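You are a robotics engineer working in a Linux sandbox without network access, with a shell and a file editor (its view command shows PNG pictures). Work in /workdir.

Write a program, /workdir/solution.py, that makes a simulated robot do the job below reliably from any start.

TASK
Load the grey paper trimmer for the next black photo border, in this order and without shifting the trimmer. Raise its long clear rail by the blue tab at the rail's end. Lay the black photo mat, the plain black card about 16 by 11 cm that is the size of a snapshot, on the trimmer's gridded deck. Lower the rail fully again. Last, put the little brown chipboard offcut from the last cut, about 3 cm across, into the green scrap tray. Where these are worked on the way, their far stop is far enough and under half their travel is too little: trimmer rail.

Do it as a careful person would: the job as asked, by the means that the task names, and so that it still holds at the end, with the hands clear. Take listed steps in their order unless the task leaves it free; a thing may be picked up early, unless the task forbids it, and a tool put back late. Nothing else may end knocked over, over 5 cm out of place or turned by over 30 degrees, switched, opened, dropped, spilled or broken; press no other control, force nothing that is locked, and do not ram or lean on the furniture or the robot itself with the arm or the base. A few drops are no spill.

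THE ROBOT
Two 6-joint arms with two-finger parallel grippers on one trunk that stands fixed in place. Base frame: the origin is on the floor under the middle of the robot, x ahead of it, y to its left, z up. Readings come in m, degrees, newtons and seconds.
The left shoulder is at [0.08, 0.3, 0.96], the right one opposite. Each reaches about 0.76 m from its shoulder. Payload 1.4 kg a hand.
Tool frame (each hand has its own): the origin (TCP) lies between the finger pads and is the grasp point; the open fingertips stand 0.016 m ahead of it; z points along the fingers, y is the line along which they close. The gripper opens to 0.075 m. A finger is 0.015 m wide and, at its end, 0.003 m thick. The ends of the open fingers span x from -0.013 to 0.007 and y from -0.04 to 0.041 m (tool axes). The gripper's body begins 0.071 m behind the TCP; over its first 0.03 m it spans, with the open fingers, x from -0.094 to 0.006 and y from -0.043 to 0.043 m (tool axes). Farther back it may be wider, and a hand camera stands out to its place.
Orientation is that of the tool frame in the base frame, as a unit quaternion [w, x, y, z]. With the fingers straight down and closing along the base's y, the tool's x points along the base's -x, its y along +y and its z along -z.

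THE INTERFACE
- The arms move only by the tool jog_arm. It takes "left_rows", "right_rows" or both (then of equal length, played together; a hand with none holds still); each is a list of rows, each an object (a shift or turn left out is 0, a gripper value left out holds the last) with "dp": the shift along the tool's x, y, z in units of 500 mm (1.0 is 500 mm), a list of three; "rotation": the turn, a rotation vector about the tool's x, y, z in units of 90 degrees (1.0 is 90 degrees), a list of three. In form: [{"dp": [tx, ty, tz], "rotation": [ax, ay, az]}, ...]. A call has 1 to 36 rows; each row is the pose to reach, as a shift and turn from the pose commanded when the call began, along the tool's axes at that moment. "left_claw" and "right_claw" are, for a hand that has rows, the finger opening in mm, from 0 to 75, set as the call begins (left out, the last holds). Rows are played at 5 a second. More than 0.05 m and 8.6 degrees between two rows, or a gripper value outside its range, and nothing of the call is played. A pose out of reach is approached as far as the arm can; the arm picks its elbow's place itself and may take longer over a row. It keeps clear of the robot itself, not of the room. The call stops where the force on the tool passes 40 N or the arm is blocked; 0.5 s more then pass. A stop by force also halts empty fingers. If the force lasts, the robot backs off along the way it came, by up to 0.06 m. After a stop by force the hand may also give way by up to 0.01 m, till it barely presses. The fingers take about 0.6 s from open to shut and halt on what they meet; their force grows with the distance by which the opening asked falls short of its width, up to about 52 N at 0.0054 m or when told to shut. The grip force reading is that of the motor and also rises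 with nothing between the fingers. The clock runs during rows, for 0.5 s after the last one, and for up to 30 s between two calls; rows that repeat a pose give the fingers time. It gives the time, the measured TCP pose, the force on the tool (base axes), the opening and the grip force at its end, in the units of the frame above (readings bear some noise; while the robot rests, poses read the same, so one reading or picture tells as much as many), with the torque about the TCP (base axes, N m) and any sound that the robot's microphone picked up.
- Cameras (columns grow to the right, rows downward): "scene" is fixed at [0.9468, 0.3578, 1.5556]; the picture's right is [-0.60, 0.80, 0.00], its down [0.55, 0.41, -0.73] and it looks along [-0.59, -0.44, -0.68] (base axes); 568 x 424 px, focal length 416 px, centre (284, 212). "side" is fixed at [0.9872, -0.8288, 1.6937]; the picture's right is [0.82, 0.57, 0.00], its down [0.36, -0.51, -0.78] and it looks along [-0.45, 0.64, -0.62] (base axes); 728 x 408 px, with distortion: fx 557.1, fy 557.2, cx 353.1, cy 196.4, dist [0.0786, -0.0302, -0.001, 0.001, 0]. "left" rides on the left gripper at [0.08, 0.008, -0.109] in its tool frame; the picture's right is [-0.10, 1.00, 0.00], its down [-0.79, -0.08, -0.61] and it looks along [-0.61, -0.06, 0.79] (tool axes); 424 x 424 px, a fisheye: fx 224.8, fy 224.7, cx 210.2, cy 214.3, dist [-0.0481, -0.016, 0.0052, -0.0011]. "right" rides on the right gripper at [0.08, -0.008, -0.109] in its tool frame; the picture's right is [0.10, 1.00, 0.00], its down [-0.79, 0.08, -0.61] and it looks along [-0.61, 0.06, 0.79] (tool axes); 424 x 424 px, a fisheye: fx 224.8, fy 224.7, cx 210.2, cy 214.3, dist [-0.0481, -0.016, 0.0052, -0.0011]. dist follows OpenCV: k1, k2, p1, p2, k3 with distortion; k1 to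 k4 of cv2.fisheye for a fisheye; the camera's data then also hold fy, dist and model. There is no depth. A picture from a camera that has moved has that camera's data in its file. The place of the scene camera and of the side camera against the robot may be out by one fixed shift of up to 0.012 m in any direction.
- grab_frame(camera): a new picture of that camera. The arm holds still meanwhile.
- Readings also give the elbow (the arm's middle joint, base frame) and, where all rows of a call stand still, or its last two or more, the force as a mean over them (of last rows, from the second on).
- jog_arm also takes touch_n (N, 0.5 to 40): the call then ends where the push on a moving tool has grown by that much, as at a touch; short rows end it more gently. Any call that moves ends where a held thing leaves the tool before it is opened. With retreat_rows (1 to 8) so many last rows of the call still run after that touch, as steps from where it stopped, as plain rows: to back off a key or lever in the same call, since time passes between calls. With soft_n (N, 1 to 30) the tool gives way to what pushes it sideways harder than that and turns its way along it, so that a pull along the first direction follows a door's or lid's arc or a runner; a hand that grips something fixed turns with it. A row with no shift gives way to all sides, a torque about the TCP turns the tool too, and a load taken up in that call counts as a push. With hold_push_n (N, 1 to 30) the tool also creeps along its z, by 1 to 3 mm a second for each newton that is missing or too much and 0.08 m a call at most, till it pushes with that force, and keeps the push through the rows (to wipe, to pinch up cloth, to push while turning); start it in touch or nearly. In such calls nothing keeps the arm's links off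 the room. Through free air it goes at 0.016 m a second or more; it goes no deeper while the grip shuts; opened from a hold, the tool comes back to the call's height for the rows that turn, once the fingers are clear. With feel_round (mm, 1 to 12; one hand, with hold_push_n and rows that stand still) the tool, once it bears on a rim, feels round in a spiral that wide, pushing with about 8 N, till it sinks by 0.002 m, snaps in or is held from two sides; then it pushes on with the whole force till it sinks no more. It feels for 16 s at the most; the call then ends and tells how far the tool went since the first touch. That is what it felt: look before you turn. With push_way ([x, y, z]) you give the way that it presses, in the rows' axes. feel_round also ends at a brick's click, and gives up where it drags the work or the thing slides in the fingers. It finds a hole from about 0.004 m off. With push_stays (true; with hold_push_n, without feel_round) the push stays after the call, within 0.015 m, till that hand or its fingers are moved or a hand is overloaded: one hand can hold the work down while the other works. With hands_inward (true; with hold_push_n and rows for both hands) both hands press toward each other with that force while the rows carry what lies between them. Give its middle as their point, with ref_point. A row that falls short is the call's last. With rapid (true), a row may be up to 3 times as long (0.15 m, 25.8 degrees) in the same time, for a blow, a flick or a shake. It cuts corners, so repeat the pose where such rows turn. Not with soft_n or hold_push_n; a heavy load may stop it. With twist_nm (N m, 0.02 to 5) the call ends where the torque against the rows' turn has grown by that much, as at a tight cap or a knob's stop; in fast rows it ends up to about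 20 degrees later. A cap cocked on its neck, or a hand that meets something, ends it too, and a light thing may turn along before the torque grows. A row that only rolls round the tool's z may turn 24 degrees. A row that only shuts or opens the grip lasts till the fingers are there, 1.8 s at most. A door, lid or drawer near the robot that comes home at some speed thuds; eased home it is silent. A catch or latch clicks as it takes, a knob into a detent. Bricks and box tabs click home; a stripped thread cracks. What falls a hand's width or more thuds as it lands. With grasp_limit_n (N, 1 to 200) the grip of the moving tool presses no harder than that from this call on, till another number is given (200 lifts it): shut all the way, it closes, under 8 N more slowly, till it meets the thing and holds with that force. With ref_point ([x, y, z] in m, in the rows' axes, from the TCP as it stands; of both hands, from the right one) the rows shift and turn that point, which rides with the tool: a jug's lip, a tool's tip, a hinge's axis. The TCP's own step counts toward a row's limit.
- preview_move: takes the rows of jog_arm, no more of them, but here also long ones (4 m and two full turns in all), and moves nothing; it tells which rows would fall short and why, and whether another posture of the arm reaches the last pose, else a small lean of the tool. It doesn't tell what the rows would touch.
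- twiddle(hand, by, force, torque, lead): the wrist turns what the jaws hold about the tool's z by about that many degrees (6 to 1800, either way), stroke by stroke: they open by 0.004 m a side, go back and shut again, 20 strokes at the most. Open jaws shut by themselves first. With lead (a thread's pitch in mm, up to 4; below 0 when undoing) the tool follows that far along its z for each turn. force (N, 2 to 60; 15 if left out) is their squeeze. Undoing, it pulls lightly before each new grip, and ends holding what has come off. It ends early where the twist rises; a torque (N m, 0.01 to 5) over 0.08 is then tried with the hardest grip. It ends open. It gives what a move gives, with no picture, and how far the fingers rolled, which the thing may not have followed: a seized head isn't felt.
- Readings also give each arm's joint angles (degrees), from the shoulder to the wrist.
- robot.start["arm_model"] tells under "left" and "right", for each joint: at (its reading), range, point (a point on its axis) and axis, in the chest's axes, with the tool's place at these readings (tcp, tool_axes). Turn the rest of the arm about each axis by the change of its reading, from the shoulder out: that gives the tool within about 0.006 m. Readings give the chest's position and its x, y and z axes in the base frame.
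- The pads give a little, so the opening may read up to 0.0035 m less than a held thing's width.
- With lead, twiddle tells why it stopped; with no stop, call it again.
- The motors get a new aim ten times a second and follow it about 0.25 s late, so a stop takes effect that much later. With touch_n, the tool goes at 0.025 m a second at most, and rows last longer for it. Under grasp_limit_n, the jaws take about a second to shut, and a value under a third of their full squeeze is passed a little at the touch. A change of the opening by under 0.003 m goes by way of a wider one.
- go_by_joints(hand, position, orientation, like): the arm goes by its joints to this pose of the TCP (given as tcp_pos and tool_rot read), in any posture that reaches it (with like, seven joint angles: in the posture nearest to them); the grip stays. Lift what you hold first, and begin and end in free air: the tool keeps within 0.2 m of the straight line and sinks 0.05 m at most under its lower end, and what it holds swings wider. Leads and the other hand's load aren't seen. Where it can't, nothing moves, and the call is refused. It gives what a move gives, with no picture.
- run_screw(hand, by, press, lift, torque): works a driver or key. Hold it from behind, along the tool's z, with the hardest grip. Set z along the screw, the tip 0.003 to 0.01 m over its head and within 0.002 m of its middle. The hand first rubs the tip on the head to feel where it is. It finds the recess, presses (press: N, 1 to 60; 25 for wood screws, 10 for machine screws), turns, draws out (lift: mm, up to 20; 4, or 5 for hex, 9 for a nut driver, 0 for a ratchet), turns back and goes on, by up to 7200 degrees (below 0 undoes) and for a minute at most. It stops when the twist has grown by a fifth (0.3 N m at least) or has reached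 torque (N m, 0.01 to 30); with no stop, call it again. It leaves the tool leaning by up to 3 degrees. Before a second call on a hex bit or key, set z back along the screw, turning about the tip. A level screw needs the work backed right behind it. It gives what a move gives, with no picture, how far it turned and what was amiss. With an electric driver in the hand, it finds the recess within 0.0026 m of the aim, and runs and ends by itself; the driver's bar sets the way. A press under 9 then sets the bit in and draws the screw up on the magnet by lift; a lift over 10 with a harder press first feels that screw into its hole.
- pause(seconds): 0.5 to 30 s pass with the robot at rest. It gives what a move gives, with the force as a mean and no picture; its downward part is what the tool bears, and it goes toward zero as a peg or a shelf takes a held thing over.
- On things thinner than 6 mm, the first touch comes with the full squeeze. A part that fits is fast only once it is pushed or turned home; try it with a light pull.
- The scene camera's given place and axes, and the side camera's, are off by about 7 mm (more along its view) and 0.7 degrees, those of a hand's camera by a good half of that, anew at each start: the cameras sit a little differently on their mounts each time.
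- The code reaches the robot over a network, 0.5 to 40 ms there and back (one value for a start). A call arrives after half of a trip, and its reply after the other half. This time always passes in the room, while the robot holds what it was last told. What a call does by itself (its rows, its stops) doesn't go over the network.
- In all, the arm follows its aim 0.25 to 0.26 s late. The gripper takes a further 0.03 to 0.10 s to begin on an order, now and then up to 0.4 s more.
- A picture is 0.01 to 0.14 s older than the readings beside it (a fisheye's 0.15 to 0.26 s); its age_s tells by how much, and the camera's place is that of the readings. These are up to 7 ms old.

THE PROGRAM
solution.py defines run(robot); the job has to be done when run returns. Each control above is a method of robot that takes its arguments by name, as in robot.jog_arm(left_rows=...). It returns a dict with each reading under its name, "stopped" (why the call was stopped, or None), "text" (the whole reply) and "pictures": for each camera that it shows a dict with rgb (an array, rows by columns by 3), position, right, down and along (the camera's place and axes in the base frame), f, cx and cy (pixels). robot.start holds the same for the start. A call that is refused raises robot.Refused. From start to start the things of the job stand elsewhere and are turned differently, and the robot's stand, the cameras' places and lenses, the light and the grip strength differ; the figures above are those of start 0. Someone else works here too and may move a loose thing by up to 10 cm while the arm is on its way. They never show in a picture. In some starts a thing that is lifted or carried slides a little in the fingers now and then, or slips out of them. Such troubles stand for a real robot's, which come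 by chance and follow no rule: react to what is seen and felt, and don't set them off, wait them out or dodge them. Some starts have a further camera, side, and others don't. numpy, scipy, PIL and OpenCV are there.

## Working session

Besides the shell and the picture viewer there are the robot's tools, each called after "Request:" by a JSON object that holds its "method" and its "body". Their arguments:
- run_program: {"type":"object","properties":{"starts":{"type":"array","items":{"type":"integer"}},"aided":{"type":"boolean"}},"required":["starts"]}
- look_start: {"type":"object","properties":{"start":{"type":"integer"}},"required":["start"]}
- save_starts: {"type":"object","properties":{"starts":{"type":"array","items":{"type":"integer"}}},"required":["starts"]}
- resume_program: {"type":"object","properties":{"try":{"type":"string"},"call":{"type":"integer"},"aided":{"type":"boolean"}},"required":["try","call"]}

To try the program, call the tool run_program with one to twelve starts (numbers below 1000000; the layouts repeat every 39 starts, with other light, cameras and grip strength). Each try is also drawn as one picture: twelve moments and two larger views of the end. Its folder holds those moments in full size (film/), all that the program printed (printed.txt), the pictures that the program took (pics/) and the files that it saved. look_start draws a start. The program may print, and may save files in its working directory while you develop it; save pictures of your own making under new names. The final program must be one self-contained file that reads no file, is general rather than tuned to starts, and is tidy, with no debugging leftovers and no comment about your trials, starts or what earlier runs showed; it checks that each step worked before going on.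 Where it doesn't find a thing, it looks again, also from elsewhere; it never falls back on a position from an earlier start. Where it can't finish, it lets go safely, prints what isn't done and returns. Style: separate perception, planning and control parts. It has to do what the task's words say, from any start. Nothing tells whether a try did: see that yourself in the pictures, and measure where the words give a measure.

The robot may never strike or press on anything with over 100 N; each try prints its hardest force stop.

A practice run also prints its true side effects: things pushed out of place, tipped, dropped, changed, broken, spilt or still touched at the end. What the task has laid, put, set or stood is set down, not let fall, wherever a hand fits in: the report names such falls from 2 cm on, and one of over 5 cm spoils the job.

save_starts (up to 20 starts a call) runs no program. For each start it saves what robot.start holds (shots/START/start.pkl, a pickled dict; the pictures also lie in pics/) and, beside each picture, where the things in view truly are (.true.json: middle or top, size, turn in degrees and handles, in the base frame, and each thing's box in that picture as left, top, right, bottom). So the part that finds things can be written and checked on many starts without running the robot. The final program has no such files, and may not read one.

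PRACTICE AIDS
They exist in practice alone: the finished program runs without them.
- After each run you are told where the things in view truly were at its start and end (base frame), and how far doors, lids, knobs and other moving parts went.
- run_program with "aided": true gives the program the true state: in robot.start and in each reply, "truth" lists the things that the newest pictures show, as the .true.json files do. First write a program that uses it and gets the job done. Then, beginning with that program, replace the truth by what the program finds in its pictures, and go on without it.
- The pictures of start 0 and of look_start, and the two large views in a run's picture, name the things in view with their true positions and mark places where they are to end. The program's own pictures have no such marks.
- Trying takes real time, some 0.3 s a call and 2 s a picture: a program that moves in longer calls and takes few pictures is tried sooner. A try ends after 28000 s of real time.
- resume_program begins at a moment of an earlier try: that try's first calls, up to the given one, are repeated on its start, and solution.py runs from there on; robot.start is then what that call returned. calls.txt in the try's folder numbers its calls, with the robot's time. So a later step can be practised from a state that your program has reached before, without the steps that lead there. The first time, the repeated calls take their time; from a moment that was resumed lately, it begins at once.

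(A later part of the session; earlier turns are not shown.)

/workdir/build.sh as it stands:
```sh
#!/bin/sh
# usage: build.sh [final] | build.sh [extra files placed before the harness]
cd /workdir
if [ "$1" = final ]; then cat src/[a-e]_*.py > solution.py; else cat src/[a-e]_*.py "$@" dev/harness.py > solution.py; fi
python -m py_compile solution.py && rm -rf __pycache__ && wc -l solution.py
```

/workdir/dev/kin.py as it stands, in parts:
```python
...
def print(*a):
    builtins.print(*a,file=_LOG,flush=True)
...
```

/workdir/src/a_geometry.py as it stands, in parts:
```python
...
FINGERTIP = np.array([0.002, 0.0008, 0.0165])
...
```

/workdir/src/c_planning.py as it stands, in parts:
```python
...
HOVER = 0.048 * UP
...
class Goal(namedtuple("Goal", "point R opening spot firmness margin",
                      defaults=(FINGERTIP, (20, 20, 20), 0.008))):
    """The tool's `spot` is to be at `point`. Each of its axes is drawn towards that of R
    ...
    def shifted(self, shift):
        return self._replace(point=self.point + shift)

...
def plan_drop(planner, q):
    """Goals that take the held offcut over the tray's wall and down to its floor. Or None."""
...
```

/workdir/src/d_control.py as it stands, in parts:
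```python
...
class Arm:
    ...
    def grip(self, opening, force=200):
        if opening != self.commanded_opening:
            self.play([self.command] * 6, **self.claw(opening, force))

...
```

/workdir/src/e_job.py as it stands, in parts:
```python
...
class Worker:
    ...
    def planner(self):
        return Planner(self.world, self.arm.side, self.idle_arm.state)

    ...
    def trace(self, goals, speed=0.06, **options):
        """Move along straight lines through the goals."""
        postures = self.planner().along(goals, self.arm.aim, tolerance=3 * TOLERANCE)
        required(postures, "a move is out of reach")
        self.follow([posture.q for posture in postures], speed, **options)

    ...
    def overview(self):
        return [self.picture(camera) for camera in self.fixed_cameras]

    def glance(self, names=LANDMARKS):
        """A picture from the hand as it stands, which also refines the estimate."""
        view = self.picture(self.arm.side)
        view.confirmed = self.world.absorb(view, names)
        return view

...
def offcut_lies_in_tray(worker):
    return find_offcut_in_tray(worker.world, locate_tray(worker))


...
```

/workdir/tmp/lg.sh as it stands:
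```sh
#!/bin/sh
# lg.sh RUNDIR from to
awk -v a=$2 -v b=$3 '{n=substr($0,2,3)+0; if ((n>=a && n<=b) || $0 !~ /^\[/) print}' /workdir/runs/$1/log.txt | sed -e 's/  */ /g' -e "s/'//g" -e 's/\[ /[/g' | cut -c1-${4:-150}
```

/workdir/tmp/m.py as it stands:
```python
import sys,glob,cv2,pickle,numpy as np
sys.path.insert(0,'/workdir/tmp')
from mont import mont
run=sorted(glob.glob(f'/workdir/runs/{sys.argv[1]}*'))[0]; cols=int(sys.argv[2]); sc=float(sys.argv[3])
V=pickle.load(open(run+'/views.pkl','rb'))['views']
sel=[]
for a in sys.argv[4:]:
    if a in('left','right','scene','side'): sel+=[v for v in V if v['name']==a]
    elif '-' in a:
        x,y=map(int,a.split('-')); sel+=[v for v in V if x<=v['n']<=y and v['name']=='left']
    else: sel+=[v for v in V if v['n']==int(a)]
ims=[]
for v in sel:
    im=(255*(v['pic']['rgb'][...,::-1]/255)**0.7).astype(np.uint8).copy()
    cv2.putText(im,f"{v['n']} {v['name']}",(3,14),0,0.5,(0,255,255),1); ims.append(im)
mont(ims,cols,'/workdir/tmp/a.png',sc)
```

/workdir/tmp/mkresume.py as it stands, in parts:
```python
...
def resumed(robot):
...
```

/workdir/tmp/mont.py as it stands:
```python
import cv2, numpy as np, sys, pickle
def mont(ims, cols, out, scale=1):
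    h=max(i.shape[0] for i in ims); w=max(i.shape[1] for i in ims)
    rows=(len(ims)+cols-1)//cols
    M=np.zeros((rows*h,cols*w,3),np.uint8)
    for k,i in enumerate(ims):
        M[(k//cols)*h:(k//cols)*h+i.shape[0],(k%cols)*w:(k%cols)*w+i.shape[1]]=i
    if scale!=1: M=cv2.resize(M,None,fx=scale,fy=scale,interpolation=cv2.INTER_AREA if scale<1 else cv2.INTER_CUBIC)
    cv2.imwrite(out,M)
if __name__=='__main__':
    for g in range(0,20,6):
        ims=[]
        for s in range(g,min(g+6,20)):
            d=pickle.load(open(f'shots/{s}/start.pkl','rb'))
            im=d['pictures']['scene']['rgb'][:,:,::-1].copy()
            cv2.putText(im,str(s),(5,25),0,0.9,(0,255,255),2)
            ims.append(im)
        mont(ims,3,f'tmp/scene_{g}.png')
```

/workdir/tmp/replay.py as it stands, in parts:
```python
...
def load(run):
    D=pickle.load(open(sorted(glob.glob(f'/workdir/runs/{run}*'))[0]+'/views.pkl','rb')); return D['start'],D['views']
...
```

Request:
{"method": "run_program", "body": {"starts": [0,1,41,8,50,54], "aided": true}}

```text
start 0: the program ran to its end; ended at 331 s after 129 calls; force stops 0; side effects: none; picture: runs/032_start0/film.png
truly, at the start (base frame, m): trimmer rail middle [0.595, -0.143, 0.774], turned to -0.0 degrees (shut 0.0, open 100.0); black photo mat middle [0.417, 0.092, 0.762], its own corners [[0.323, 0.113, 0.76], [0.432, -0.004, 0.76], [0.512, 0.071, 0.76], [0.403, 0.188, 0.76]], 100% lying open; trimmer deck top [0.563, -0.097, 0.771], turned -45.0 degrees; chipboard offcut middle [0.488, 0.142, 0.761], turned -38.0 degrees; green scrap tray middle [0.563, 0.191, 0.775], turned -51.0 degrees; hills snapshot middle [0.428, 0.357, 0.762], its own corners [[0.339, 0.379, 0.76], [0.441, 0.267, 0.76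], [0.516, 0.335, 0.76], [0.415, 0.448, 0.76]], 100% lying open; beach snapshot middle [0.283, 0.255, 0.762], its own corners [[0.192, 0.266, 0.76], [0.307, 0.166, 0.76], [0.374, 0.243, 0.76], [0.259, 0.343, 0.761]], 100% lying open; rubber brayer middle [0.388, 0.495, 0.772], turned -42.0 degrees; journal card middle [0.513, 0.491, 0.761], its own corners [[0.45, 0.479, 0.76], [0.506, 0.428, 0.76], [0.575, 0.504, 0.76], [0.519, 0.555, 0.76]], 100% lying open; rubber roller middle [0.438, 0.552, 0.776], turned to -0.1 degrees (shut 0.0, open 360.0); paper trimmer middle [0.563, -0.091, 0.77], turned -45.0 degrees; narrow black mat middle [0.597, 0.477, 0.761], its own corners [[0.515, 0.41, 0.76], [0.536, 0.391, 0.76], [0.68, 0.544, 0.76], [0.659, 0.564, 0.76]], 100% lying open; swing-out ruler middle [0.496, -0.008, 0.768], turned to 0.0 degrees (shut 0.0, open 90.0); fern card middle [0.72, 0.225, 0.763], its own corners [[0.671, 0.185, 0.76], [0.744, 0.166, 0.763], [0.77, 0.264, 0.762], [0.697, 0.284, 0.76]], 100% lying open; cream card blank middle [0.569, 0.654, 0.762], its own corners [[0.557, 0.564, 0.76], [0.658, 0.672, 0.76], [0.581, 0.744, 0.76], [0.48, 0.636, 0.76]], 100% lying open; width stop middle [0.689, 0.011, 0.779], slid to 0.0 (shut 0.0, open 0.09)
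truly, at the end (base frame, m): trimmer rail middle [0.596, -0.144, 0.774], turned to 0.1 degrees (shut 0.0, open 100.0); black photo mat middle [0.56, -0.098, 0.772], its own corners [[0.569, -0.001, 0.773], [0.467, -0.124, 0.769], [0.551, -0.195, 0.77], [0.653, -0.072, 0.774]], 100% lying open; trimmer deck top [0.564, -0.097, 0.771], turned -45.0 degrees; chipboard offcut middle [0.559, 0.19, 0.765], turned -27.0 degrees; green scrap tray middle [0.563, 0.191, 0.775], turned -51.0 degrees; rubber brayer middle [0.388, 0.495, 0.772], turned -42.0 degrees; rubber roller middle [0.438, 0.552, 0.776], turned to -0.1 degrees (shut 0.0, open 360.0); hills snapshot middle [0.428, 0.357, 0.762], its own corners [[0.339, 0.379, 0.76], [0.441, 0.267, 0.76], [0.516, 0.335, 0.76], [0.415, 0.448, 0.76]], 100% lying open; journal card middle [0.513, 0.491, 0.761], its own corners [[0.45, 0.479, 0.76], [0.506, 0.428, 0.76], [0.575, 0.504, 0.76], [0.519, 0.555, 0.76]], 100% lying open; beach snapshot middle [0.283, 0.255, 0.762], its own corners [[0.192, 0.266, 0.76], [0.307, 0.166, 0.76], [0.374, 0.243, 0.76], [0.259, 0.343, 0.761]], 100% lying open
truly, parts that move: trimmer rail turns from 0 (shut) to 100 (open) degrees: -0 at the start, -0 to 99.1 on the way, 0.1 at the end; rubber roller turns from 0 (shut) to 360 (open) degrees: -0.1 at the start, -0.1 to -0.1 on the way, -0.1 at the end; swing-out ruler turns from 0 (shut) to 90 (open) degrees: 0 at the start, 0 to 0 on the way, 0 at the end; width stop slides from 0 (shut) to 90 (open) mm: 0 at the start, 0 to 0 on the way, 0 at the end

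start 1: the program ran to its end; ended at 1361 s after 569 calls; force stops 0; side effects: none; picture: runs/032_start1/film.png
truly, at the start (base frame, m): trimmer rail middle [0.56, -0.037, 0.774], turned to -0.0 degrees (shut 0.0, open 100.0); black photo mat middle [0.382, 0.198, 0.762], its own corners [[0.287, 0.219, 0.76], [0.396, 0.102, 0.76], [0.477, 0.177, 0.76], [0.368, 0.294, 0.76]], 100% lying open; trimmer deck top [0.528, 0.009, 0.771], turned -45.0 degrees; chipboard offcut middle [0.324, 0.291, 0.761], turned -91.0 degrees; green scrap tray middle [0.536, 0.392, 0.775], turned -139.0 degrees; beach snapshot middle [0.247, 0.361, 0.762], its own corners [[0.157, 0.372, 0.76], [0.271, 0.272, 0.76], [0.338, 0.349, 0.76], [0.224, 0.449, 0.761]], 100% lying open; hills snapshot middle [0.392, 0.463, 0.762], its own corners [[0.304, 0.485, 0.76], [0.405, 0.373, 0.76], [0.481, 0.441, 0.76], [0.38, 0.554, 0.76]], 100% lying open; swing-out ruler middle [0.461, 0.098, 0.768], turned to 0.0 degrees (shut 0.0, open 90.0); rubber brayer middle [0.353, 0.601, 0.772], turned -42.0 degrees; fern card middle [0.685, 0.331, 0.763], its own corners [[0.635, 0.291, 0.76], [0.708, 0.272, 0.763], [0.735, 0.37, 0.762], [0.662, 0.39, 0.76]], 100% lying open; journal card middle [0.477, 0.598, 0.761], its own corners [[0.415, 0.585, 0.76], [0.471, 0.534, 0.76], [0.54, 0.61, 0.76], [0.483, 0.661, 0.76]], 100% lying open; width stop middle [0.654, 0.117, 0.779], slid to 0.0 (shut 0.0, open 0.09); paper trimmer middle [0.528, 0.015, 0.77], turned -45.0 degrees; narrow black mat middle [0.562, 0.583, 0.761], its own corners [[0.48, 0.516, 0.76], [0.501, 0.497, 0.76], [0.644, 0.65, 0.76], [0.623, 0.67, 0.76]], 100% lying open; rubber roller middle [0.403, 0.658, 0.776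], turned to -0.1 degrees (shut 0.0, open 360.0); black feather die-cut middle [0.758, 0.334, 0.763], turned -25.0 degrees
truly, at the end (base frame, m): trimmer rail middle [0.56, -0.037, 0.774], turned to 0.1 degrees (shut 0.0, open 100.0); black photo mat middle [0.527, 0.007, 0.772], its own corners [[0.539, 0.103, 0.773], [0.433, -0.016, 0.769], [0.515, -0.089, 0.77], [0.621, 0.03, 0.774]], 100% lying open; trimmer deck top [0.528, 0.009, 0.771], turned -45.0 degrees; chipboard offcut middle [0.326, 0.284, 0.771], turned 95.0 degrees; green scrap tray middle [0.536, 0.392, 0.775], turned -139.0 degrees; rubber brayer middle [0.353, 0.601, 0.772], turned -42.0 degrees; hills snapshot middle [0.392, 0.463, 0.762], its own corners [[0.304, 0.485, 0.76], [0.405, 0.373, 0.76], [0.481, 0.441, 0.76], [0.38, 0.554, 0.76]], 100% lying open; beach snapshot middle [0.247, 0.361, 0.762], its own corners [[0.157, 0.372, 0.76], [0.271, 0.272, 0.76], [0.338, 0.349, 0.76], [0.224, 0.449, 0.761]], 100% lying open; rubber roller middle [0.403, 0.658, 0.776], turned to -0.1 degrees (shut 0.0, open 360.0); journal card middle [0.477, 0.598, 0.761], its own corners [[0.415, 0.585, 0.76], [0.471, 0.534, 0.76], [0.54, 0.61, 0.76], [0.483, 0.661, 0.76]], 100% lying open
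truly, parts that move: trimmer rail turns from 0 (shut) to 100 (open) degrees: -0 at the start, -0 to 99.3 on the way, 0.1 at the end; swing-out ruler turns from 0 (shut) to 90 (open) degrees: 0 at the start, 0 to 0 on the way, 0 at the end; width stop slides from 0 (shut) to 90 (open) mm: 0 at the start, 0 to 0 on the way, 0 at the end; rubber roller turns from 0 (shut) to 360 (open) degrees: -0.1 at the start, -0.1 to -0.1 on the way, -0.1 at the end; embosser lever turns from -9 (shut) to 0 (open) degrees: -9 at the start, -9 to -9 on the way, -9 at the end
Could not put the offcut into the tray: the offcut was not found.
Not done: put the offcut into the tray

start 41: the program ran to its end; ended at 342 s after 129 calls; force stops 0; side effects: none; picture: runs/032_start41/film.png
truly, at the start (base frame, m): trimmer rail middle [0.56, -0.108, 0.774], turned to -0.0 degrees (shut 0.0, open 100.0); black photo mat middle [0.382, 0.127, 0.762], its own corners [[0.287, 0.148, 0.76], [0.396, 0.031, 0.76], [0.477, 0.106, 0.76], [0.368, 0.223, 0.76]], 100% lying open; trimmer deck top [0.528, -0.061, 0.771], turned -45.0 degrees; chipboard offcut middle [0.464, 0.249, 0.761], turned 11.0 degrees; green scrap tray middle [0.552, 0.361, 0.775], turned -128.0 degrees; hills snapshot middle [0.392, 0.392, 0.762], its own corners [[0.304, 0.415, 0.76], [0.405, 0.302, 0.76], [0.481, 0.37, 0.76], [0.38, 0.483, 0.76]], 100% lying open; beach snapshot middle [0.247, 0.29, 0.762], its own corners [[0.157, 0.301, 0.76], [0.271, 0.202, 0.76], [0.338, 0.279, 0.76], [0.224, 0.378, 0.761]], 100% lying open; rubber brayer middle [0.353, 0.531, 0.772], turned -42.0 degrees; journal card middle [0.477, 0.527, 0.761], its own corners [[0.415, 0.515, 0.76], [0.471,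 0.464, 0.76], [0.54, 0.539, 0.76], [0.483, 0.59, 0.76]], 100% lying open; narrow black mat middle [0.562, 0.513, 0.761], its own corners [[0.48, 0.446, 0.76], [0.501, 0.426, 0.76], [0.644, 0.579, 0.76], [0.623, 0.599, 0.76]], 100% lying open; paper trimmer middle [0.528, -0.055, 0.77], turned -45.0 degrees; rubber roller middle [0.403, 0.587, 0.776], turned to -0.1 degrees (shut 0.0, open 360.0); swing-out ruler middle [0.461, 0.027, 0.768], turned to 0.0 degrees (shut 0.0, open 90.0); fern card middle [0.685, 0.26, 0.763], its own corners [[0.635, 0.221, 0.76], [0.708, 0.201, 0.763], [0.735, 0.3, 0.762], [0.662, 0.319, 0.76]], 100% lying open; width stop middle [0.654, 0.046, 0.779], slid to 0.0 (shut 0.0, open 0.09); black feather die-cut middle [0.758, 0.263, 0.763], turned -25.0 degrees
truly, at the end (base frame, m): trimmer rail middle [0.56, -0.108, 0.774], turned to 0.1 degrees (shut 0.0, open 100.0); black photo mat middle [0.525, -0.064, 0.772], its own corners [[0.536, 0.033, 0.773], [0.431, -0.088, 0.769], [0.515, -0.16, 0.77], [0.619, -0.039, 0.774]], 100% lying open; trimmer deck top [0.528, -0.062, 0.771], turned -45.0 degrees; chipboard offcut middle [0.549, 0.362, 0.765], turned 24.0 degrees; green scrap tray middle [0.552, 0.361, 0.775], turned -128.0 degrees; rubber brayer middle [0.353, 0.531, 0.772], turned -42.0 degrees; rubber roller middle [0.403, 0.587, 0.776], turned to -0.1 degrees (shut 0.0, open 360.0); hills snapshot middle [0.392, 0.392, 0.762], its own corners [[0.304, 0.415, 0.76], [0.405, 0.302, 0.76], [0.481, 0.37, 0.76], [0.38, 0.483, 0.76]], 100% lying open; journal card middle [0.477, 0.527, 0.761], its own corners [[0.415, 0.515, 0.76], [0.471, 0.464, 0.76], [0.54, 0.539, 0.76], [0.483, 0.59, 0.76]], 100% lying open; beach snapshot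 middle [0.247, 0.29, 0.762], its own corners [[0.157, 0.301, 0.76], [0.271, 0.202, 0.76], [0.338, 0.279, 0.76], [0.224, 0.378, 0.761]], 100% lying open
truly, parts that move: trimmer rail turns from 0 (shut) to 100 (open) degrees: -0 at the start, -0 to 99.2 on the way, 0.1 at the end; rubber roller turns from 0 (shut) to 360 (open) degrees: -0.1 at the start, -0.1 to -0.1 on the way, -0.1 at the end; swing-out ruler turns from 0 (shut) to 90 (open) degrees: 0 at the start, 0 to 0 on the way, 0 at the end; width stop slides from 0 (shut) to 90 (open) mm: 0 at the start, 0 to 0 on the way, 0 at the end

start 8: the program ran to its end; ended at 344 s after 136 calls; force stops 0; side effects: none; picture: runs/032_start8/film.png
truly, at the start (base frame, m): trimmer rail middle [0.631, -0.037, 0.774], turned to -0.0 degrees (shut 0.0, open 100.0); black photo mat middle [0.453, 0.198, 0.762], its own corners [[0.358, 0.219, 0.76], [0.467, 0.102, 0.76], [0.547, 0.177, 0.76], [0.438, 0.294, 0.76]], 100% lying open; trimmer deck top [0.599, 0.009, 0.771], turned -45.0 degrees; chipboard offcut middle [0.616, 0.282, 0.761], turned -5.0 degrees; green scrap tray middle [0.556, 0.346, 0.775], turned 39.0 degrees; beach snapshot middle [0.318, 0.361, 0.762], its own corners [[0.227, 0.372, 0.76], [0.342, 0.272, 0.76], [0.409, 0.349, 0.76], [0.294, 0.449, 0.761]], 100% lying open; hills snapshot middle [0.463, 0.463, 0.762], its own corners [[0.375, 0.485, 0.76], [0.476, 0.373, 0.76], [0.552, 0.441, 0.76], [0.45, 0.554, 0.76]], 100% lying open; swing-out ruler middle [0.532, 0.098, 0.768], turned to 0.0 degrees (shut 0.0, open 90.0); rubber brayer middle [0.424, 0.601, 0.772], turned -42.0 degrees; journal card middle [0.548, 0.598, 0.761], its own corners [[0.486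, 0.585, 0.76], [0.542, 0.534, 0.76], [0.61, 0.61, 0.76], [0.554, 0.661, 0.76]], 100% lying open; paper trimmer middle [0.598, 0.015, 0.77], turned -45.0 degrees; fern card middle [0.756, 0.331, 0.763], its own corners [[0.706, 0.291, 0.76], [0.779, 0.272, 0.763], [0.805, 0.37, 0.762], [0.732, 0.39, 0.76]], 100% lying open; rubber roller middle [0.474, 0.658, 0.776], turned to -0.1 degrees (shut 0.0, open 360.0); narrow black mat middle [0.633, 0.583, 0.761], its own corners [[0.551, 0.516, 0.76], [0.572, 0.497, 0.76], [0.715, 0.65, 0.76], [0.694, 0.67, 0.76]], 100% lying open; width stop middle [0.725, 0.117, 0.779], slid to 0.0 (shut 0.0, open 0.09)
truly, at the end (base frame, m): trimmer rail middle [0.631, -0.037, 0.774], turned to 0.1 degrees (shut 0.0, open 100.0); black photo mat middle [0.602, 0.011, 0.772], its own corners [[0.615, 0.107, 0.774], [0.508, -0.012, 0.77], [0.59, -0.085, 0.77], [0.696, 0.034, 0.774]], 100% lying open; trimmer deck top [0.599, 0.009, 0.771], turned -45.0 degrees; chipboard offcut middle [0.553, 0.347, 0.765], turned -7.0 degrees; green scrap tray middle [0.556, 0.346, 0.775], turned 39.0 degrees; rubber brayer middle [0.424, 0.601, 0.772], turned -42.0 degrees; beach snapshot middle [0.318, 0.361, 0.762], its own corners [[0.227, 0.372, 0.76], [0.342, 0.272, 0.76], [0.409, 0.349, 0.76], [0.294, 0.449, 0.761]], 100% lying open; hills snapshot middle [0.463, 0.463, 0.762], its own corners [[0.375, 0.485, 0.76], [0.476, 0.373, 0.76], [0.552, 0.441, 0.76], [0.45, 0.554, 0.76]], 100% lying open; rubber roller middle [0.474, 0.658, 0.776], turned to -0.1 degrees (shut 0.0, open 360.0)
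truly, parts that move: trimmer rail turns from 0 (shut) to 100 (open) degrees: -0 at the start, -0 to 100 on the way, 0.1 at the end; swing-out ruler turns from 0 (shut) to 90 (open) degrees: 0 at the start, 0 to 0 on the way, 0 at the end; rubber roller turns from 0 (shut) to 360 (open) degrees: -0.1 at the start, -0.1 to -0.1 on the way, -0.1 at the end; width stop slides from 0 (shut) to 90 (open) mm: 0 at the start, 0 to 0 on the way, 0 at the end

start 50: the program ran to its end; ended at 351 s after 144 calls; force stops 0; side effects: none; picture: runs/032_start50/film.png
truly, at the start (base frame, m): trimmer rail middle [0.595, -0.072, 0.774], turned to -0.0 degrees (shut 0.0, open 100.0); black photo mat middle [0.417, 0.163, 0.762], its own corners [[0.323, 0.183, 0.76], [0.432, 0.067, 0.76], [0.512, 0.142, 0.76], [0.403, 0.258, 0.76]], 100% lying open; trimmer deck top [0.563, -0.026, 0.771], turned -45.0 degrees; chipboard offcut middle [0.446, 0.273, 0.761], turned -53.0 degrees; green scrap tray middle [0.574, 0.27, 0.775], turned -45.0 degrees; beach snapshot middle [0.283, 0.325, 0.762], its own corners [[0.192, 0.337, 0.76], [0.307, 0.237, 0.76], [0.374, 0.314, 0.76], [0.259, 0.414, 0.761]], 100% lying open; hills snapshot middle [0.428, 0.428, 0.762], its own corners [[0.339, 0.45, 0.76], [0.441, 0.337, 0.76], [0.516, 0.405, 0.76], [0.415, 0.518, 0.76]], 100% lying open; rubber brayer middle [0.388, 0.566, 0.772], turned -42.0 degrees; swing-out ruler middle [0.496, 0.062, 0.768], turned to 0.0 degrees (shut 0.0, open 90.0); journal card middle [0.513, 0.562, 0.761], its own corners [[0.45, 0.55, 0.76], [0.506, 0.499, 0.76], [0.575, 0.575, 0.76], [0.519, 0.625, 0.76]], 100% lying open; paper trimmer middle [0.563, -0.02, 0.77], turned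 -45.0 degrees; narrow black mat middle [0.597, 0.548, 0.761], its own corners [[0.515, 0.481, 0.76], [0.536, 0.461, 0.76], [0.68, 0.615, 0.76], [0.659, 0.635, 0.76]], 100% lying open; fern card middle [0.72, 0.296, 0.763], its own corners [[0.671, 0.256, 0.76], [0.744, 0.236, 0.763], [0.77, 0.335, 0.762], [0.697, 0.355, 0.76]], 100% lying open; rubber roller middle [0.438, 0.622, 0.776], turned to -0.1 degrees (shut 0.0, open 360.0); width stop middle [0.689, 0.081, 0.779], slid to 0.0 (shut 0.0, open 0.09); black feather die-cut middle [0.793, 0.298, 0.763], turned -25.0 degrees
truly, at the end (base frame, m): trimmer rail middle [0.596, -0.073, 0.774], turned to 0.1 degrees (shut 0.0, open 100.0); black photo mat middle [0.565, -0.026, 0.772], its own corners [[0.578, 0.07, 0.773], [0.471, -0.049, 0.769], [0.553, -0.122, 0.77], [0.66, -0.003, 0.774]], 100% lying open; trimmer deck top [0.564, -0.027, 0.771], turned -45.0 degrees; chipboard offcut middle [0.569, 0.27, 0.765], turned -45.0 degrees; green scrap tray middle [0.574, 0.27, 0.775], turned -45.0 degrees; rubber brayer middle [0.388, 0.566, 0.772], turned -42.0 degrees; rubber roller middle [0.438, 0.622, 0.776], turned to -0.1 degrees (shut 0.0, open 360.0); hills snapshot middle [0.428, 0.428, 0.762], its own corners [[0.339, 0.45, 0.76], [0.441, 0.337, 0.76], [0.516, 0.405, 0.76], [0.415, 0.518, 0.76]], 100% lying open; beach snapshot middle [0.283, 0.325, 0.762], its own corners [[0.192, 0.337, 0.76], [0.307, 0.237, 0.76], [0.374, 0.314, 0.76], [0.259, 0.414, 0.761]], 100% lying open; journal card middle [0.513, 0.562, 0.761], its own corners [[0.45, 0.55, 0.76], [0.506, 0.499, 0.76], [0.575, 0.575, 0.76], [0.519, 0.625, 0.76]], 100% lying open
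truly, parts that move: trimmer rail turns from 0 (shut) to 100 (open) degrees: -0 at the start, -0 to 99.4 on the way, 0.1 at the end; swing-out ruler turns from 0 (shut) to 90 (open) degrees: 0 at the start, 0 to 0 on the way, 0 at the end; rubber roller turns from 0 (shut) to 360 (open) degrees: -0.1 at the start, -0.1 to -0.1 on the way, -0.1 at the end; width stop slides from 0 (shut) to 90 (open) mm: 0 at the start, 0 to 0 on the way, 0 at the end

start 54: the program ran to its end; ended at 392 s after 131 calls; force stops 0; side effects: none; picture: runs/032_start54/film.png
truly, at the start (base frame, m): trimmer rail middle [0.472, 0.42, 0.774], turned to -0.0 degrees (shut 0.0, open 100.0); black photo mat middle [0.18, 0.46, 0.762], its own corners [[0.098, 0.408, 0.76], [0.258, 0.402, 0.76], [0.262, 0.512, 0.76], [0.102, 0.518, 0.76]], 100% lying open; trimmer deck top [0.417, 0.43, 0.771], turned 0.0 degrees; chipboard offcut middle [0.034, 0.555, 0.761], turned -35.0 degrees; green scrap tray middle [0.182, 0.654, 0.775], turned 174.0 degrees; fern card middle [0.3, 0.768, 0.763], its own corners [[0.293, 0.705, 0.76], [0.359, 0.743, 0.763], [0.308, 0.831, 0.762], [0.242, 0.793, 0.76]], 100% lying open; hills snapshot middle [0.0, 0.655, 0.762], its own corners [[-0.078, 0.608, 0.76], [0.073, 0.6, 0.76], [0.078, 0.702, 0.76], [-0.073, 0.71, 0.76]], 100% lying open; swing-out ruler middle [0.307, 0.445, 0.768], turned to 0.0 degrees (shut 0.0, open 90.0); width stop middle [0.43, 0.595, 0.779], slid to 0.0 (shut 0.0, open 0.09); black feather die-cut middle [0.35, 0.822, 0.763], turned 20.0 degrees; beach snapshot middle [-0.03, 0.48, 0.762], its own corners [[-0.102, 0.424, 0.76], [0.049, 0.434, 0.76], [0.042, 0.536, 0.76], [-0.109, 0.526, 0.761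]], 100% lying open; narrow black mat middle [0.035, 0.86, 0.761], its own corners [[0.024, 0.755, 0.76], [0.053, 0.756, 0.76], [0.046, 0.965, 0.76], [0.017, 0.964, 0.76]], 100% lying open; journal card middle [-0.035, 0.81, 0.761], its own corners [[-0.071, 0.757, 0.76], [0.005, 0.761, 0.76], [0.0, 0.863, 0.76], [-0.076, 0.859, 0.76]], 100% lying open; black compass die-cut middle [0.367, 0.852, 0.763], turned -3.0 degrees; black wheel die-cut middle [0.354, 0.885, 0.763], turned 0.0 degrees; paper trimmer middle [0.412, 0.434, 0.77], turned 0.0 degrees
truly, at the end (base frame, m): trimmer rail middle [0.472, 0.42, 0.774], turned to 0.1 degrees (shut 0.0, open 100.0); black photo mat middle [0.42, 0.359, 0.77], its own corners [[0.489, 0.427, 0.771], [0.332, 0.398, 0.771], [0.352, 0.29, 0.768], [0.509, 0.319, 0.769]], 100% lying open; trimmer deck top [0.417, 0.43, 0.771], turned 0.0 degrees; chipboard offcut middle [0.179, 0.655, 0.765], turned -73.0 degrees; green scrap tray middle [0.182, 0.654, 0.775], turned 174.0 degrees; swing-out ruler middle [0.307, 0.445, 0.768], turned to 0.0 degrees (shut 0.0, open 90.0); width stop middle [0.43, 0.595, 0.779], slid to 0.0 (shut 0.0, open 0.09); paper trimmer middle [0.413, 0.434, 0.77], turned 0.0 degrees; fern card middle [0.3, 0.768, 0.763], its own corners [[0.293, 0.705, 0.76], [0.359, 0.743, 0.763], [0.308, 0.831, 0.762], [0.242, 0.793, 0.76]], 100% lying open
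truly, parts that move: trimmer rail turns from 0 (shut) to 100 (open) degrees: -0 at the start, -0 to 99.3 on the way, 0.1 at the end; swing-out ruler turns from 0 (shut) to 90 (open) degrees: 0 at the start, 0 to 0 on the way, 0 at the end; width stop slides from 0 (shut) to 90 (open) mm: 0 at the start, 0 to 0 on the way, 0 at the end; rubber roller turns from 0 (shut) to 360 (open) degrees: -0.1 at the start, -0.1 to -0.1 on the way, -0.1 at the end
```

```bash
cd /workdir; for r in runs/032_*; do echo $r $(grep -c SETBACK $r/log.txt) $(grep -c STOP $r/log.txt) $(tail -1 $r/log.txt); done; grep -n "SETBACK" runs/032_start1/log.txt | head -5; tmp/lg.sh 032_start1 108 135 170 | grep -v absorb
```

```text
runs/032_start0 0 0 [129 331] END cpu 74
runs/032_start1 8 0 [569 1361] END cpu 354
runs/032_start41 0 0 [129 342] END cpu 87
runs/032_start50 1 0 [144 350] END cpu 71
runs/032_start54 0 0 [131 392] END cpu 150
runs/032_start8 0 0 [136 344] END cpu 67
164:[116   309] SETBACK the fingers missed the offcut
254:[183   468] SETBACK the offcut was not found
336:[244   611] SETBACK the offcut was not found
418:[305   748] SETBACK the offcut was not found
510:[374   911] SETBACK the offcut was not found
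[108 286] pick_offcut>locate_offcut>look_at>travel l tip [-356. 48.7 55.7] miss [-0.2 0.1 -0.2] F [2.9, 0.8, -1.2] w 74.6 0.1 
[109 286] offcut_candidates => ((0.076, P[-345.6 55.7] 138)) 1.9s
[109 286] plan_pick => (1.080, [-0.1 0.2 2.2 0.7 1.6 1.6], G90) 1.7s
[110 297] cut>pick_offcut>hover_over_offcut>travel l tip [-345. 54.5 47.1] miss [0.2 -1.1 -0.8] F [-2.8, -1.3, 0.0] w 74.6 0.1 
[111 297] offcut_candidates => ((0.073, P[-342.8 52.9] 135)) 0.9s
[112 300] bin_offcut>pick_offcut>grip l tip [-345.1 55.2 47.1] miss [0.3 -0.4 -0.8] F [-0.8, 0.0, 0.3] w 26.8 0.0 
[113 302] bin_offcut>pick_offcut>approach>trace l tip [-343.7 51.9 19. ] miss [-0.5 -1.7 -0.1] F [0.2, 0.7, 1.6] w 26.8 0.1 
[114 304] bin_offcut>pick_offcut>approach>trace l tip [-342.6 53.4 -0.5] miss [-0.1 -1.1 -0.6] F [-0.1, -0.3, 1.9] w 26.8 0.1 
[115 306] bin_offcut>pick_offcut>trace l tip [-342.5 52.5 -0.8] miss [-0.5 -1.4 -0.9] F [1.6, 0.9, 1.9] w 26.8 0.0 
[116 309] bin_offcut>pick_offcut>grip l tip [-342.7 54. -0.9] miss [-0.2 -0.5 -1. ] F [0.5, 0.8, 3.6] w 0.4 57.0 
[116 309] SETBACK the fingers missed the offcut
[118 312] _b>back_off>grip l tip [-343.6 52.9 -0.9] miss [-1.2 -1.6 -0.9] F [-0.5, -0.2, 4.1] w 14.3 0.1 
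[119 315] _b>back_off l tip [-344.2 52.6 38.8] miss [-0.8 -0.6 -0.3] F [0.5, -1.9, -1.9] w 14.4 0.1 
[120 317] _b>back_off l tip [-344.9 51.8 68.2] miss [-1. -0.6 -0.6] F [0.2, -1.5, -1.8] w 14.4 0.0 
[121 322] locate_tray>look_at>travel l tip [-285.7 249.9 99.3] miss [-1.2 -1.9 -0.3] F [-4.0, -0.8, 0.6] w 14.4 0.0 
[122 324] locate_tray>look_at>grip l tip [-286.6 251. 98.4] miss [-2. -1. -1.1] F [-3.3, -0.7, -0.2] w 74.8 0.1 
[123 324] TRUE chipboard offcut {centre: [0.326, 0.284, 0.771], yaw: 95.0, tilt: 90}
[125 324] find_tray => True 0.8s
[125 324] find_offcut_in_tray => False 0.1s
[126 329] pick_offcut>locate_offcut>look_at>travel l tip [-367.8 30. 77.2] miss [1.2 -1. -0.9] F [4.0, 0.5, -0.1] w 74.8 0.2 
[127 329] offcut_candidates => ((0.021, P[-509.4 194.6] 165), (0.020, P[-278.6 72.2] 165), (0.019, P[-530.5 149.3] 95)) 1.8s
[128 334] pick_offcut>locate_offcut>look_at>travel l tip [-362.6 150.3 77.3] miss [-1.6 -2.1 0.2] F [-3.0, -1.3, -0.1] w 74.8 0.0 
[129 334] offcut_candidates => ((0.023, P[-524.6 194.4] 165), (0.021, P[-262. 72.8] 165), (0.020, P[-336.5 161. ] 145)) 1.5s
[130 338] pick_offcut>locate_offcut>look_at>travel l tip [-246.1 35.3 75.9] miss [-1.5 -1.6 -1.3] F [-3.3, 1.5, 0.1] w 74.8 0.1 
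[131 338] offcut_candidates => ((0.027, P[-251.8 73.4] 175), (0.025, P[-289.5 150.3] 95), (0.024, P[-239.8 96.8] 95)) 1.6s
[132 342] pick_offcut>locate_offcut>look_at>travel l tip [-260.6 63.7 55.6] miss [-1.2 -1.1 -0.3] F [-3.5, 0.1, 1.0] w 74.8 0.1 
[134 346] pick_offcut>locate_offcut>look_at>travel l tip [-263.3 67.4 56.1] miss [-0.6 -0.1 0.1] F [1.3, -0.5, -0.6] w 74.8 0.1 
[135 346] offcut_candidates => ((0.027, P[-254. 72.] 174)) 1.6s
```

```bash
cd /workdir && grep -h -A3 "pick_offcut>grip" runs/0*/log.txt | grep -E "pick_offcut>(grip|trace)" | awk '{print $(NF-1), $NF}' | paste -sd'|' | cut -c1-1500; for r in runs/0*/; do grep -H "pick_offcut>grip" $r/log.txt 2>/dev/null| awk '$NF>1' | sed -e 's/  */ /g' | cut -c1-170; done; grep -B6 -A3 SETBACK runs/032_start50/log.txt | sed -e 's/  */ /g' | cut -c1-170; cd tmp; python m.py 032_start1 3 1.5 109 111 127
```

```text
26.2 0.1|26.2 0.1|12.5 12.8|12.5 13.2|26.6 0.1|26.6 0.1|12.6 12.1|12.6 12.0|26.0 0.1|26.0 0.0|12.8 7.8|12.8 7.9|26.6 0.1|26.6 0.0|12.0 12.1|measured one|26.2 0.0|26.2 0.1|0.0 6.7|26.3 0.0|26.3 0.1|12.6 13.0|12.6 13.2|26.6 0.1|26.6 0.6|12.7 10.0|12.7 9.8|26.2 0.1|26.2 0.0|12.4 7.3|12.5 7.7|26.6 0.1|26.6 0.1|12.2 10.9|12.2 10.3|26.3 0.2|26.3 0.0|13.1 7.1|13.1 6.8|26.4 0.0|26.4 0.0|12.7 7.0|12.7 6.9|26.8 0.0|26.8 0.0|0.4 57.0|26.1 0.0|26.1 0.4|12.6 8.9|12.6 9.4|26.2 0.1|26.2 0.1|12.8 6.4|12.8 7.0|27.0 0.1|26.7 0.0|12.7 13.7|12.7 13.9|26.5 0.0|26.5 0.2|13.0 7.1|13.0 7.1
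runs/013_start0//log.txt:[123 291] bin_offcut>pick_offcut>grip l tip [-224. 115.2 -0.9] miss [-0.7 -0.6 -2.7] F [-3.1, 1.4, 1.0] w 12.5 12.8 
runs/013_start15//log.txt:[146 354] bin_offcut>pick_offcut>grip l tip [-384.7 120.8 0.5] miss [0.2 0.8 0.9] F [-0.1, 2.0, 4.0] w 12.6 12.1 
runs/013_start23//log.txt:[122 295] bin_offcut>pick_offcut>grip l tip [-185.2 117.9 -0.7] miss [-0.7 -2.8 -3.7] F [-0.1, 0.3, 3.3] w 12.8 7.8 
runs/013_start6//log.txt:[159 374] bin_offcut>pick_offcut>grip l tip [-314.6 114.7 0.3] miss [ 9.9 12.4 3.1] F [0.7, 0.8, 3.2] w 12.0 12.1 
runs/013_start6//log.txt:[195 443] bin_offcut>pick_offcut>grip l tip [-307.4 109.6 1.6] miss [15.6 12.2 5.7] F [0.0, 0.4, 1.5] w 0.0 6.7 
runs/018_start15//log.txt:[168 595] bin_offcut>pick_offcut>grip l tip [-384.1 126.3 1.2] miss [ 0.2 -0.5 1.3] F [-0.3, 0.9, 5.2] w 12.6 13.0 
runs/018_start21//log.txt:[116 297] bin_offcut>pick_offcut>grip l tip [-380.2 153.1 0.4] miss [ 0. -0.3 0.7] F [-0.6, -1.2, 3.7] w 12.7 10.0 
runs/018_start6//log.txt:[115 290] bin_offcut>pick_offcut>grip l tip [-321.9 106.2 0.5] miss [-1.9 -0.4 -0.1] F [0.8, -0.4, 4.2] w 12.4 7.3 
runs/020_start15//log.txt:[116 327] bin_offcut>pick_offcut>grip l tip [-381.7 124.9 0.3] miss [ 0.9 0.1 -0.2] F [-1.1, 2.2, 3.2] w 12.2 10.9 
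runs/020_start8//log.txt:[149 348] bin_offcut>pick_offcut>grip l tip [-191.9 207.4 0.4] miss [ 0.3 -0.2 -2.8] F [6.1, -1.4, 3.3] w 13.1 7.1 
runs/032_start0//log.txt:[115 308] bin_offcut>pick_offcut>grip l tip [-224.4 114. -0.9] miss [-0.5 -2. -1.3] F [-4.1, 2.5, 2.2] w 12.7 7.0 
runs/032_start1//log.txt:[116 309] bin_offcut>pick_offcut>grip l tip [-342.7 54. -0.9] miss [-0.2 -0.5 -1. ] F [0.5, 0.8, 3.6] w 0.4 57.0 
runs/032_start41//log.txt:[115 318] bin_offcut>pick_offcut>grip l tip [-266.8 174.8 -0.2] miss [-0.3 -1.2 -0. ] F [-2.2, 0.5, 2.9] w 12.6 8.9 
runs/032_start50//log.txt:[130 325] bin_offcut>pick_offcut>grip l tip [-214.6 118.5 0.3] miss [-0.2 -1. 0.7] F [-1.0, 0.0, 3.2] w 12.8 6.4 
runs/032_start54//log.txt:[117 368] bin_offcut>pick_offcut>grip l tip [-384.7 125.3 0.1] miss [ 0.5 -0.2 0.3] F [0.3, 2.4, 3.9] w 12.7 13.7 
runs/032_start8//log.txt:[122 320] bin_offcut>pick_offcut>grip l tip [-181.7 204.6 0.4] miss [-2.2 -1.6 -3.4] F [-5.5, 0.1, 2.1] w 13.0 7.1 
[108 277] offcut_candidates => ((0.075, P[-297. 131.4] 168)) 1.8s
[108 277] plan_pick => (1.080, [ 0.2 0.6 1.6 0.8 1.6 -0.8], G90) 1.8s
[109 283] cut>pick_offcut>hover_over_offcut>travel l tip [-297.6 131.3 47.3] miss [-0.2 -1.2 -0.8] F [-6.9, 0.0, 0.0] w 75.0 0.0 
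[110 283] TRUE chipboard offcut {'centre': [0.487, 0.222, 0.761], 'yaw': -54.0, 'tilt': 0}
[110 283] absorb left tmef -> f [ 0. 0. -0.]
[110 283] offcut_candidates => ((0.017, P[-312.2 150.9] 78)) 0.8s
[110 283] SETBACK the offcut has been moved
[112 288] _b>back_off l tip [-297.5 131.2 86.2] miss [-0.9 -0.1 -1.9] F [0.5, -1.1, -3.0] w 75.0 0.0 
[113 290] _b>back_off l tip [-297.7 131.1 115.2] miss [-0.7 0.1 -1.2] F [0.6, -0.9, -2.7] w 75.0 0.0 
[114 294] locate_tray>look_at>travel l tip [-228.8 198.4 99.3] miss [-0.5 0.3 -0.4] F [-3.7, 0.5, -0.3] w 75.0 0.1 
```

View /workdir/tmp/a.png

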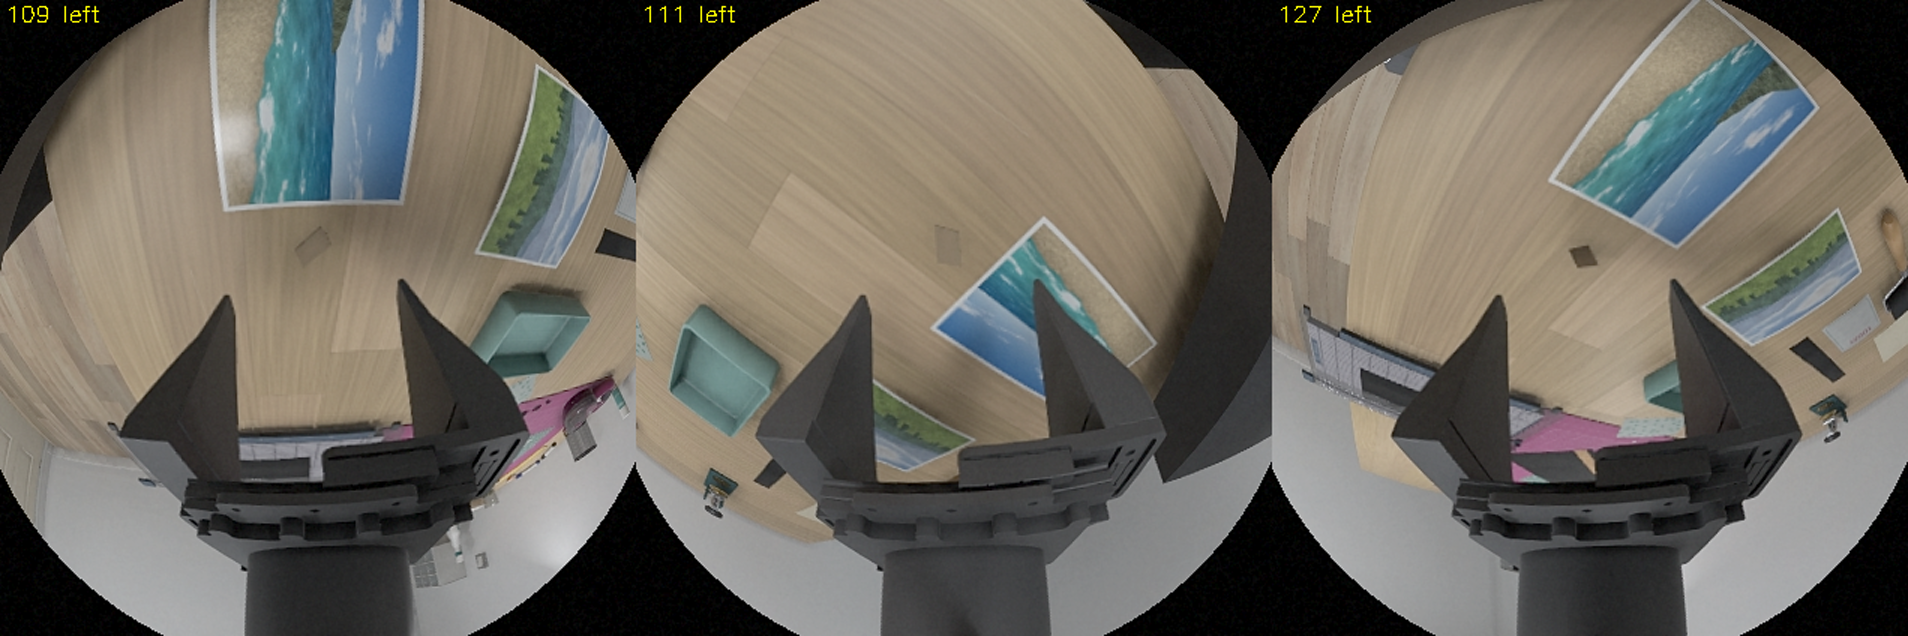

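```bash
cd /workdir && echo empty; grep -h "slide_mat>\(grip\|trace\)" runs/0[123]*/log.txt | grep -v STOP | awk '$(NF-1)<5{print $(NF-1)}' | sort | uniq -c | paste -sd' '; grep -h "slide_mat>\(grip\|trace\)" runs/0[123]*/log.txt | grep -v STOP | awk '$(NF-1)<5{print int($NF/5)*5}' | sort -n | uniq -c | paste -sd' '; echo mat;  grep -h "carry_mat" runs/0[123]*/log.txt | grep -v STOP | awk '$(NF-1)<5{print $(NF-1)"/"int($NF)}' | paste -sd' '; grep -c . runs/032_start*/calls.txt; for r in runs/032_*; do python - $r <<'E'
import pickle,sys
D=pickle.load(open(sys.argv[1]+'/views.pkl','rb')); print(sys.argv[1], list(D['start']['pictures']))
E
done
```

```text
empty
    338 0.0       7 0.1      10 0.3       5 0.4       5 0.5
    255 0      25 5      10 10      25 15      25 30       4 35      21 40
mat
1.7/32 1.7/32 1.7/32 0.0/0 0.0/0 0.0/0 0.0/0 0.0/0 0.0/0 1.7/33 1.7/33 1.7/33 1.5/33 1.5/32 4.6/0 1.7/28 1.7/28 1.7/27 1.6/32 1.6/31 1.5/32 1.5/32 1.7/26 1.7/26 1.7/26 1.7/26 4.5/0 1.6/32 1.6/31 1.6/31 1.6/32 1.6/31 3.2/20 1.6/28 1.6/27 1.6/27 1.6/27 1.6/28 1.5/32 1.5/32 1.5/32 1.5/32 1.5/27 1.5/28 1.5/28 1.6/31 1.6/32 1.6/31 1.6/31 1.6/27 1.6/28 1.6/27 1.6/27 1.5/32 1.5/32 1.5/32 1.5/32 1.6/27 1.6/27 1.6/27 1.6/27 1.7/34 1.7/33 1.7/34 1.7/34 1.7/28 1.7/28 1.7/28 1.7/28 1.6/31 1.6/32 1.6/32 1.6/32 1.5/31 1.5/31 1.5/32 1.5/32 1.5/32 1.5/32 1.5/32 1.5/32 1.6/27 1.6/27 1.6/27 1.6/27
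runs/032_start0/calls.txt:129
runs/032_start1/calls.txt:569
runs/032_start41/calls.txt:129
runs/032_start50/calls.txt:144
runs/032_start54/calls.txt:131
runs/032_start8/calls.txt:136
runs/032_start0 ['scene', 'right', 'left', 'side']
runs/032_start1 ['scene', 'right', 'left', 'side']
runs/032_start41 ['scene', 'right', 'left', 'side']
runs/032_start50 ['scene', 'right', 'left', 'side']
runs/032_start54 ['scene', 'right', 'left', 'side']
runs/032_start8 ['scene', 'right', 'left', 'side']
```

```bash
cd /workdir && grep -H "slide_mat>\(grip\|trace\)" runs/0[123]*/log.txt | grep -v STOP | awk '$(NF-1)<5 && $(NF-1)>0.05{split($1,a,"/"); print a[2], $(NF-1), $NF}' | uniq -c -w 14; cd tmp && cat > b1.py <<'E'
def run(robot):
    w=resumed(robot); W=w.world; arm=w.arm; arm.commanded_opening=0
    for i in range(4):
        r=robot.pause(seconds=0.5); print(r['left_grip_width'],r['left_grip_force'])
    tool=W.tool(arm.state); g=Goal(tool(FINGERTIP),tool.R,0.0)
    w.trace([g,g.shifted(HOVER)],0.05); w.glance(); w.overview(); print(arm.opening,_S['truth'].get('chipboard offcut'))
    here, above, down = plan_drop(w.planner(), arm.aim)
    w.trace([here, above]); w.glance(); w.trace([above, down], 0.03); w.glance(); print(arm.opening,_S['truth'].get('chipboard offcut'))
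    arm.grip(arm.opening + 0.01); w.glance(); print(arm.opening,_S['truth'].get('chipboard offcut'))
    aside=down.shifted(0.014*down.R[:,1]*[1,1,0])
    w.trace([down, aside, above], 0.03); w.glance(); print(arm.opening,_S['truth'].get('chipboard offcut'))
    print(offcut_lies_in_tray(w))
E
python mkresume.py 032_start1 116 b1.py; sed -n 114,118p ../runs/032_start1/calls.txt
```

```text
      5 011_start2 0.3 0.0
      5 012_start2 0.3 0.1
      5 019_start11 0.5 0.0
      5 019_start15 0.4 0.1
      2 020_start1 0.1 0.1
      4 028_start1 0.1 0.1
      1 029_start1 0.1 1.1
1874 solution.py
114 304.5 s jog_arm
115 305.9 s jog_arm
116 309.0 s jog_arm
117 310.6 s pause
118 312.5 s jog_arm
```

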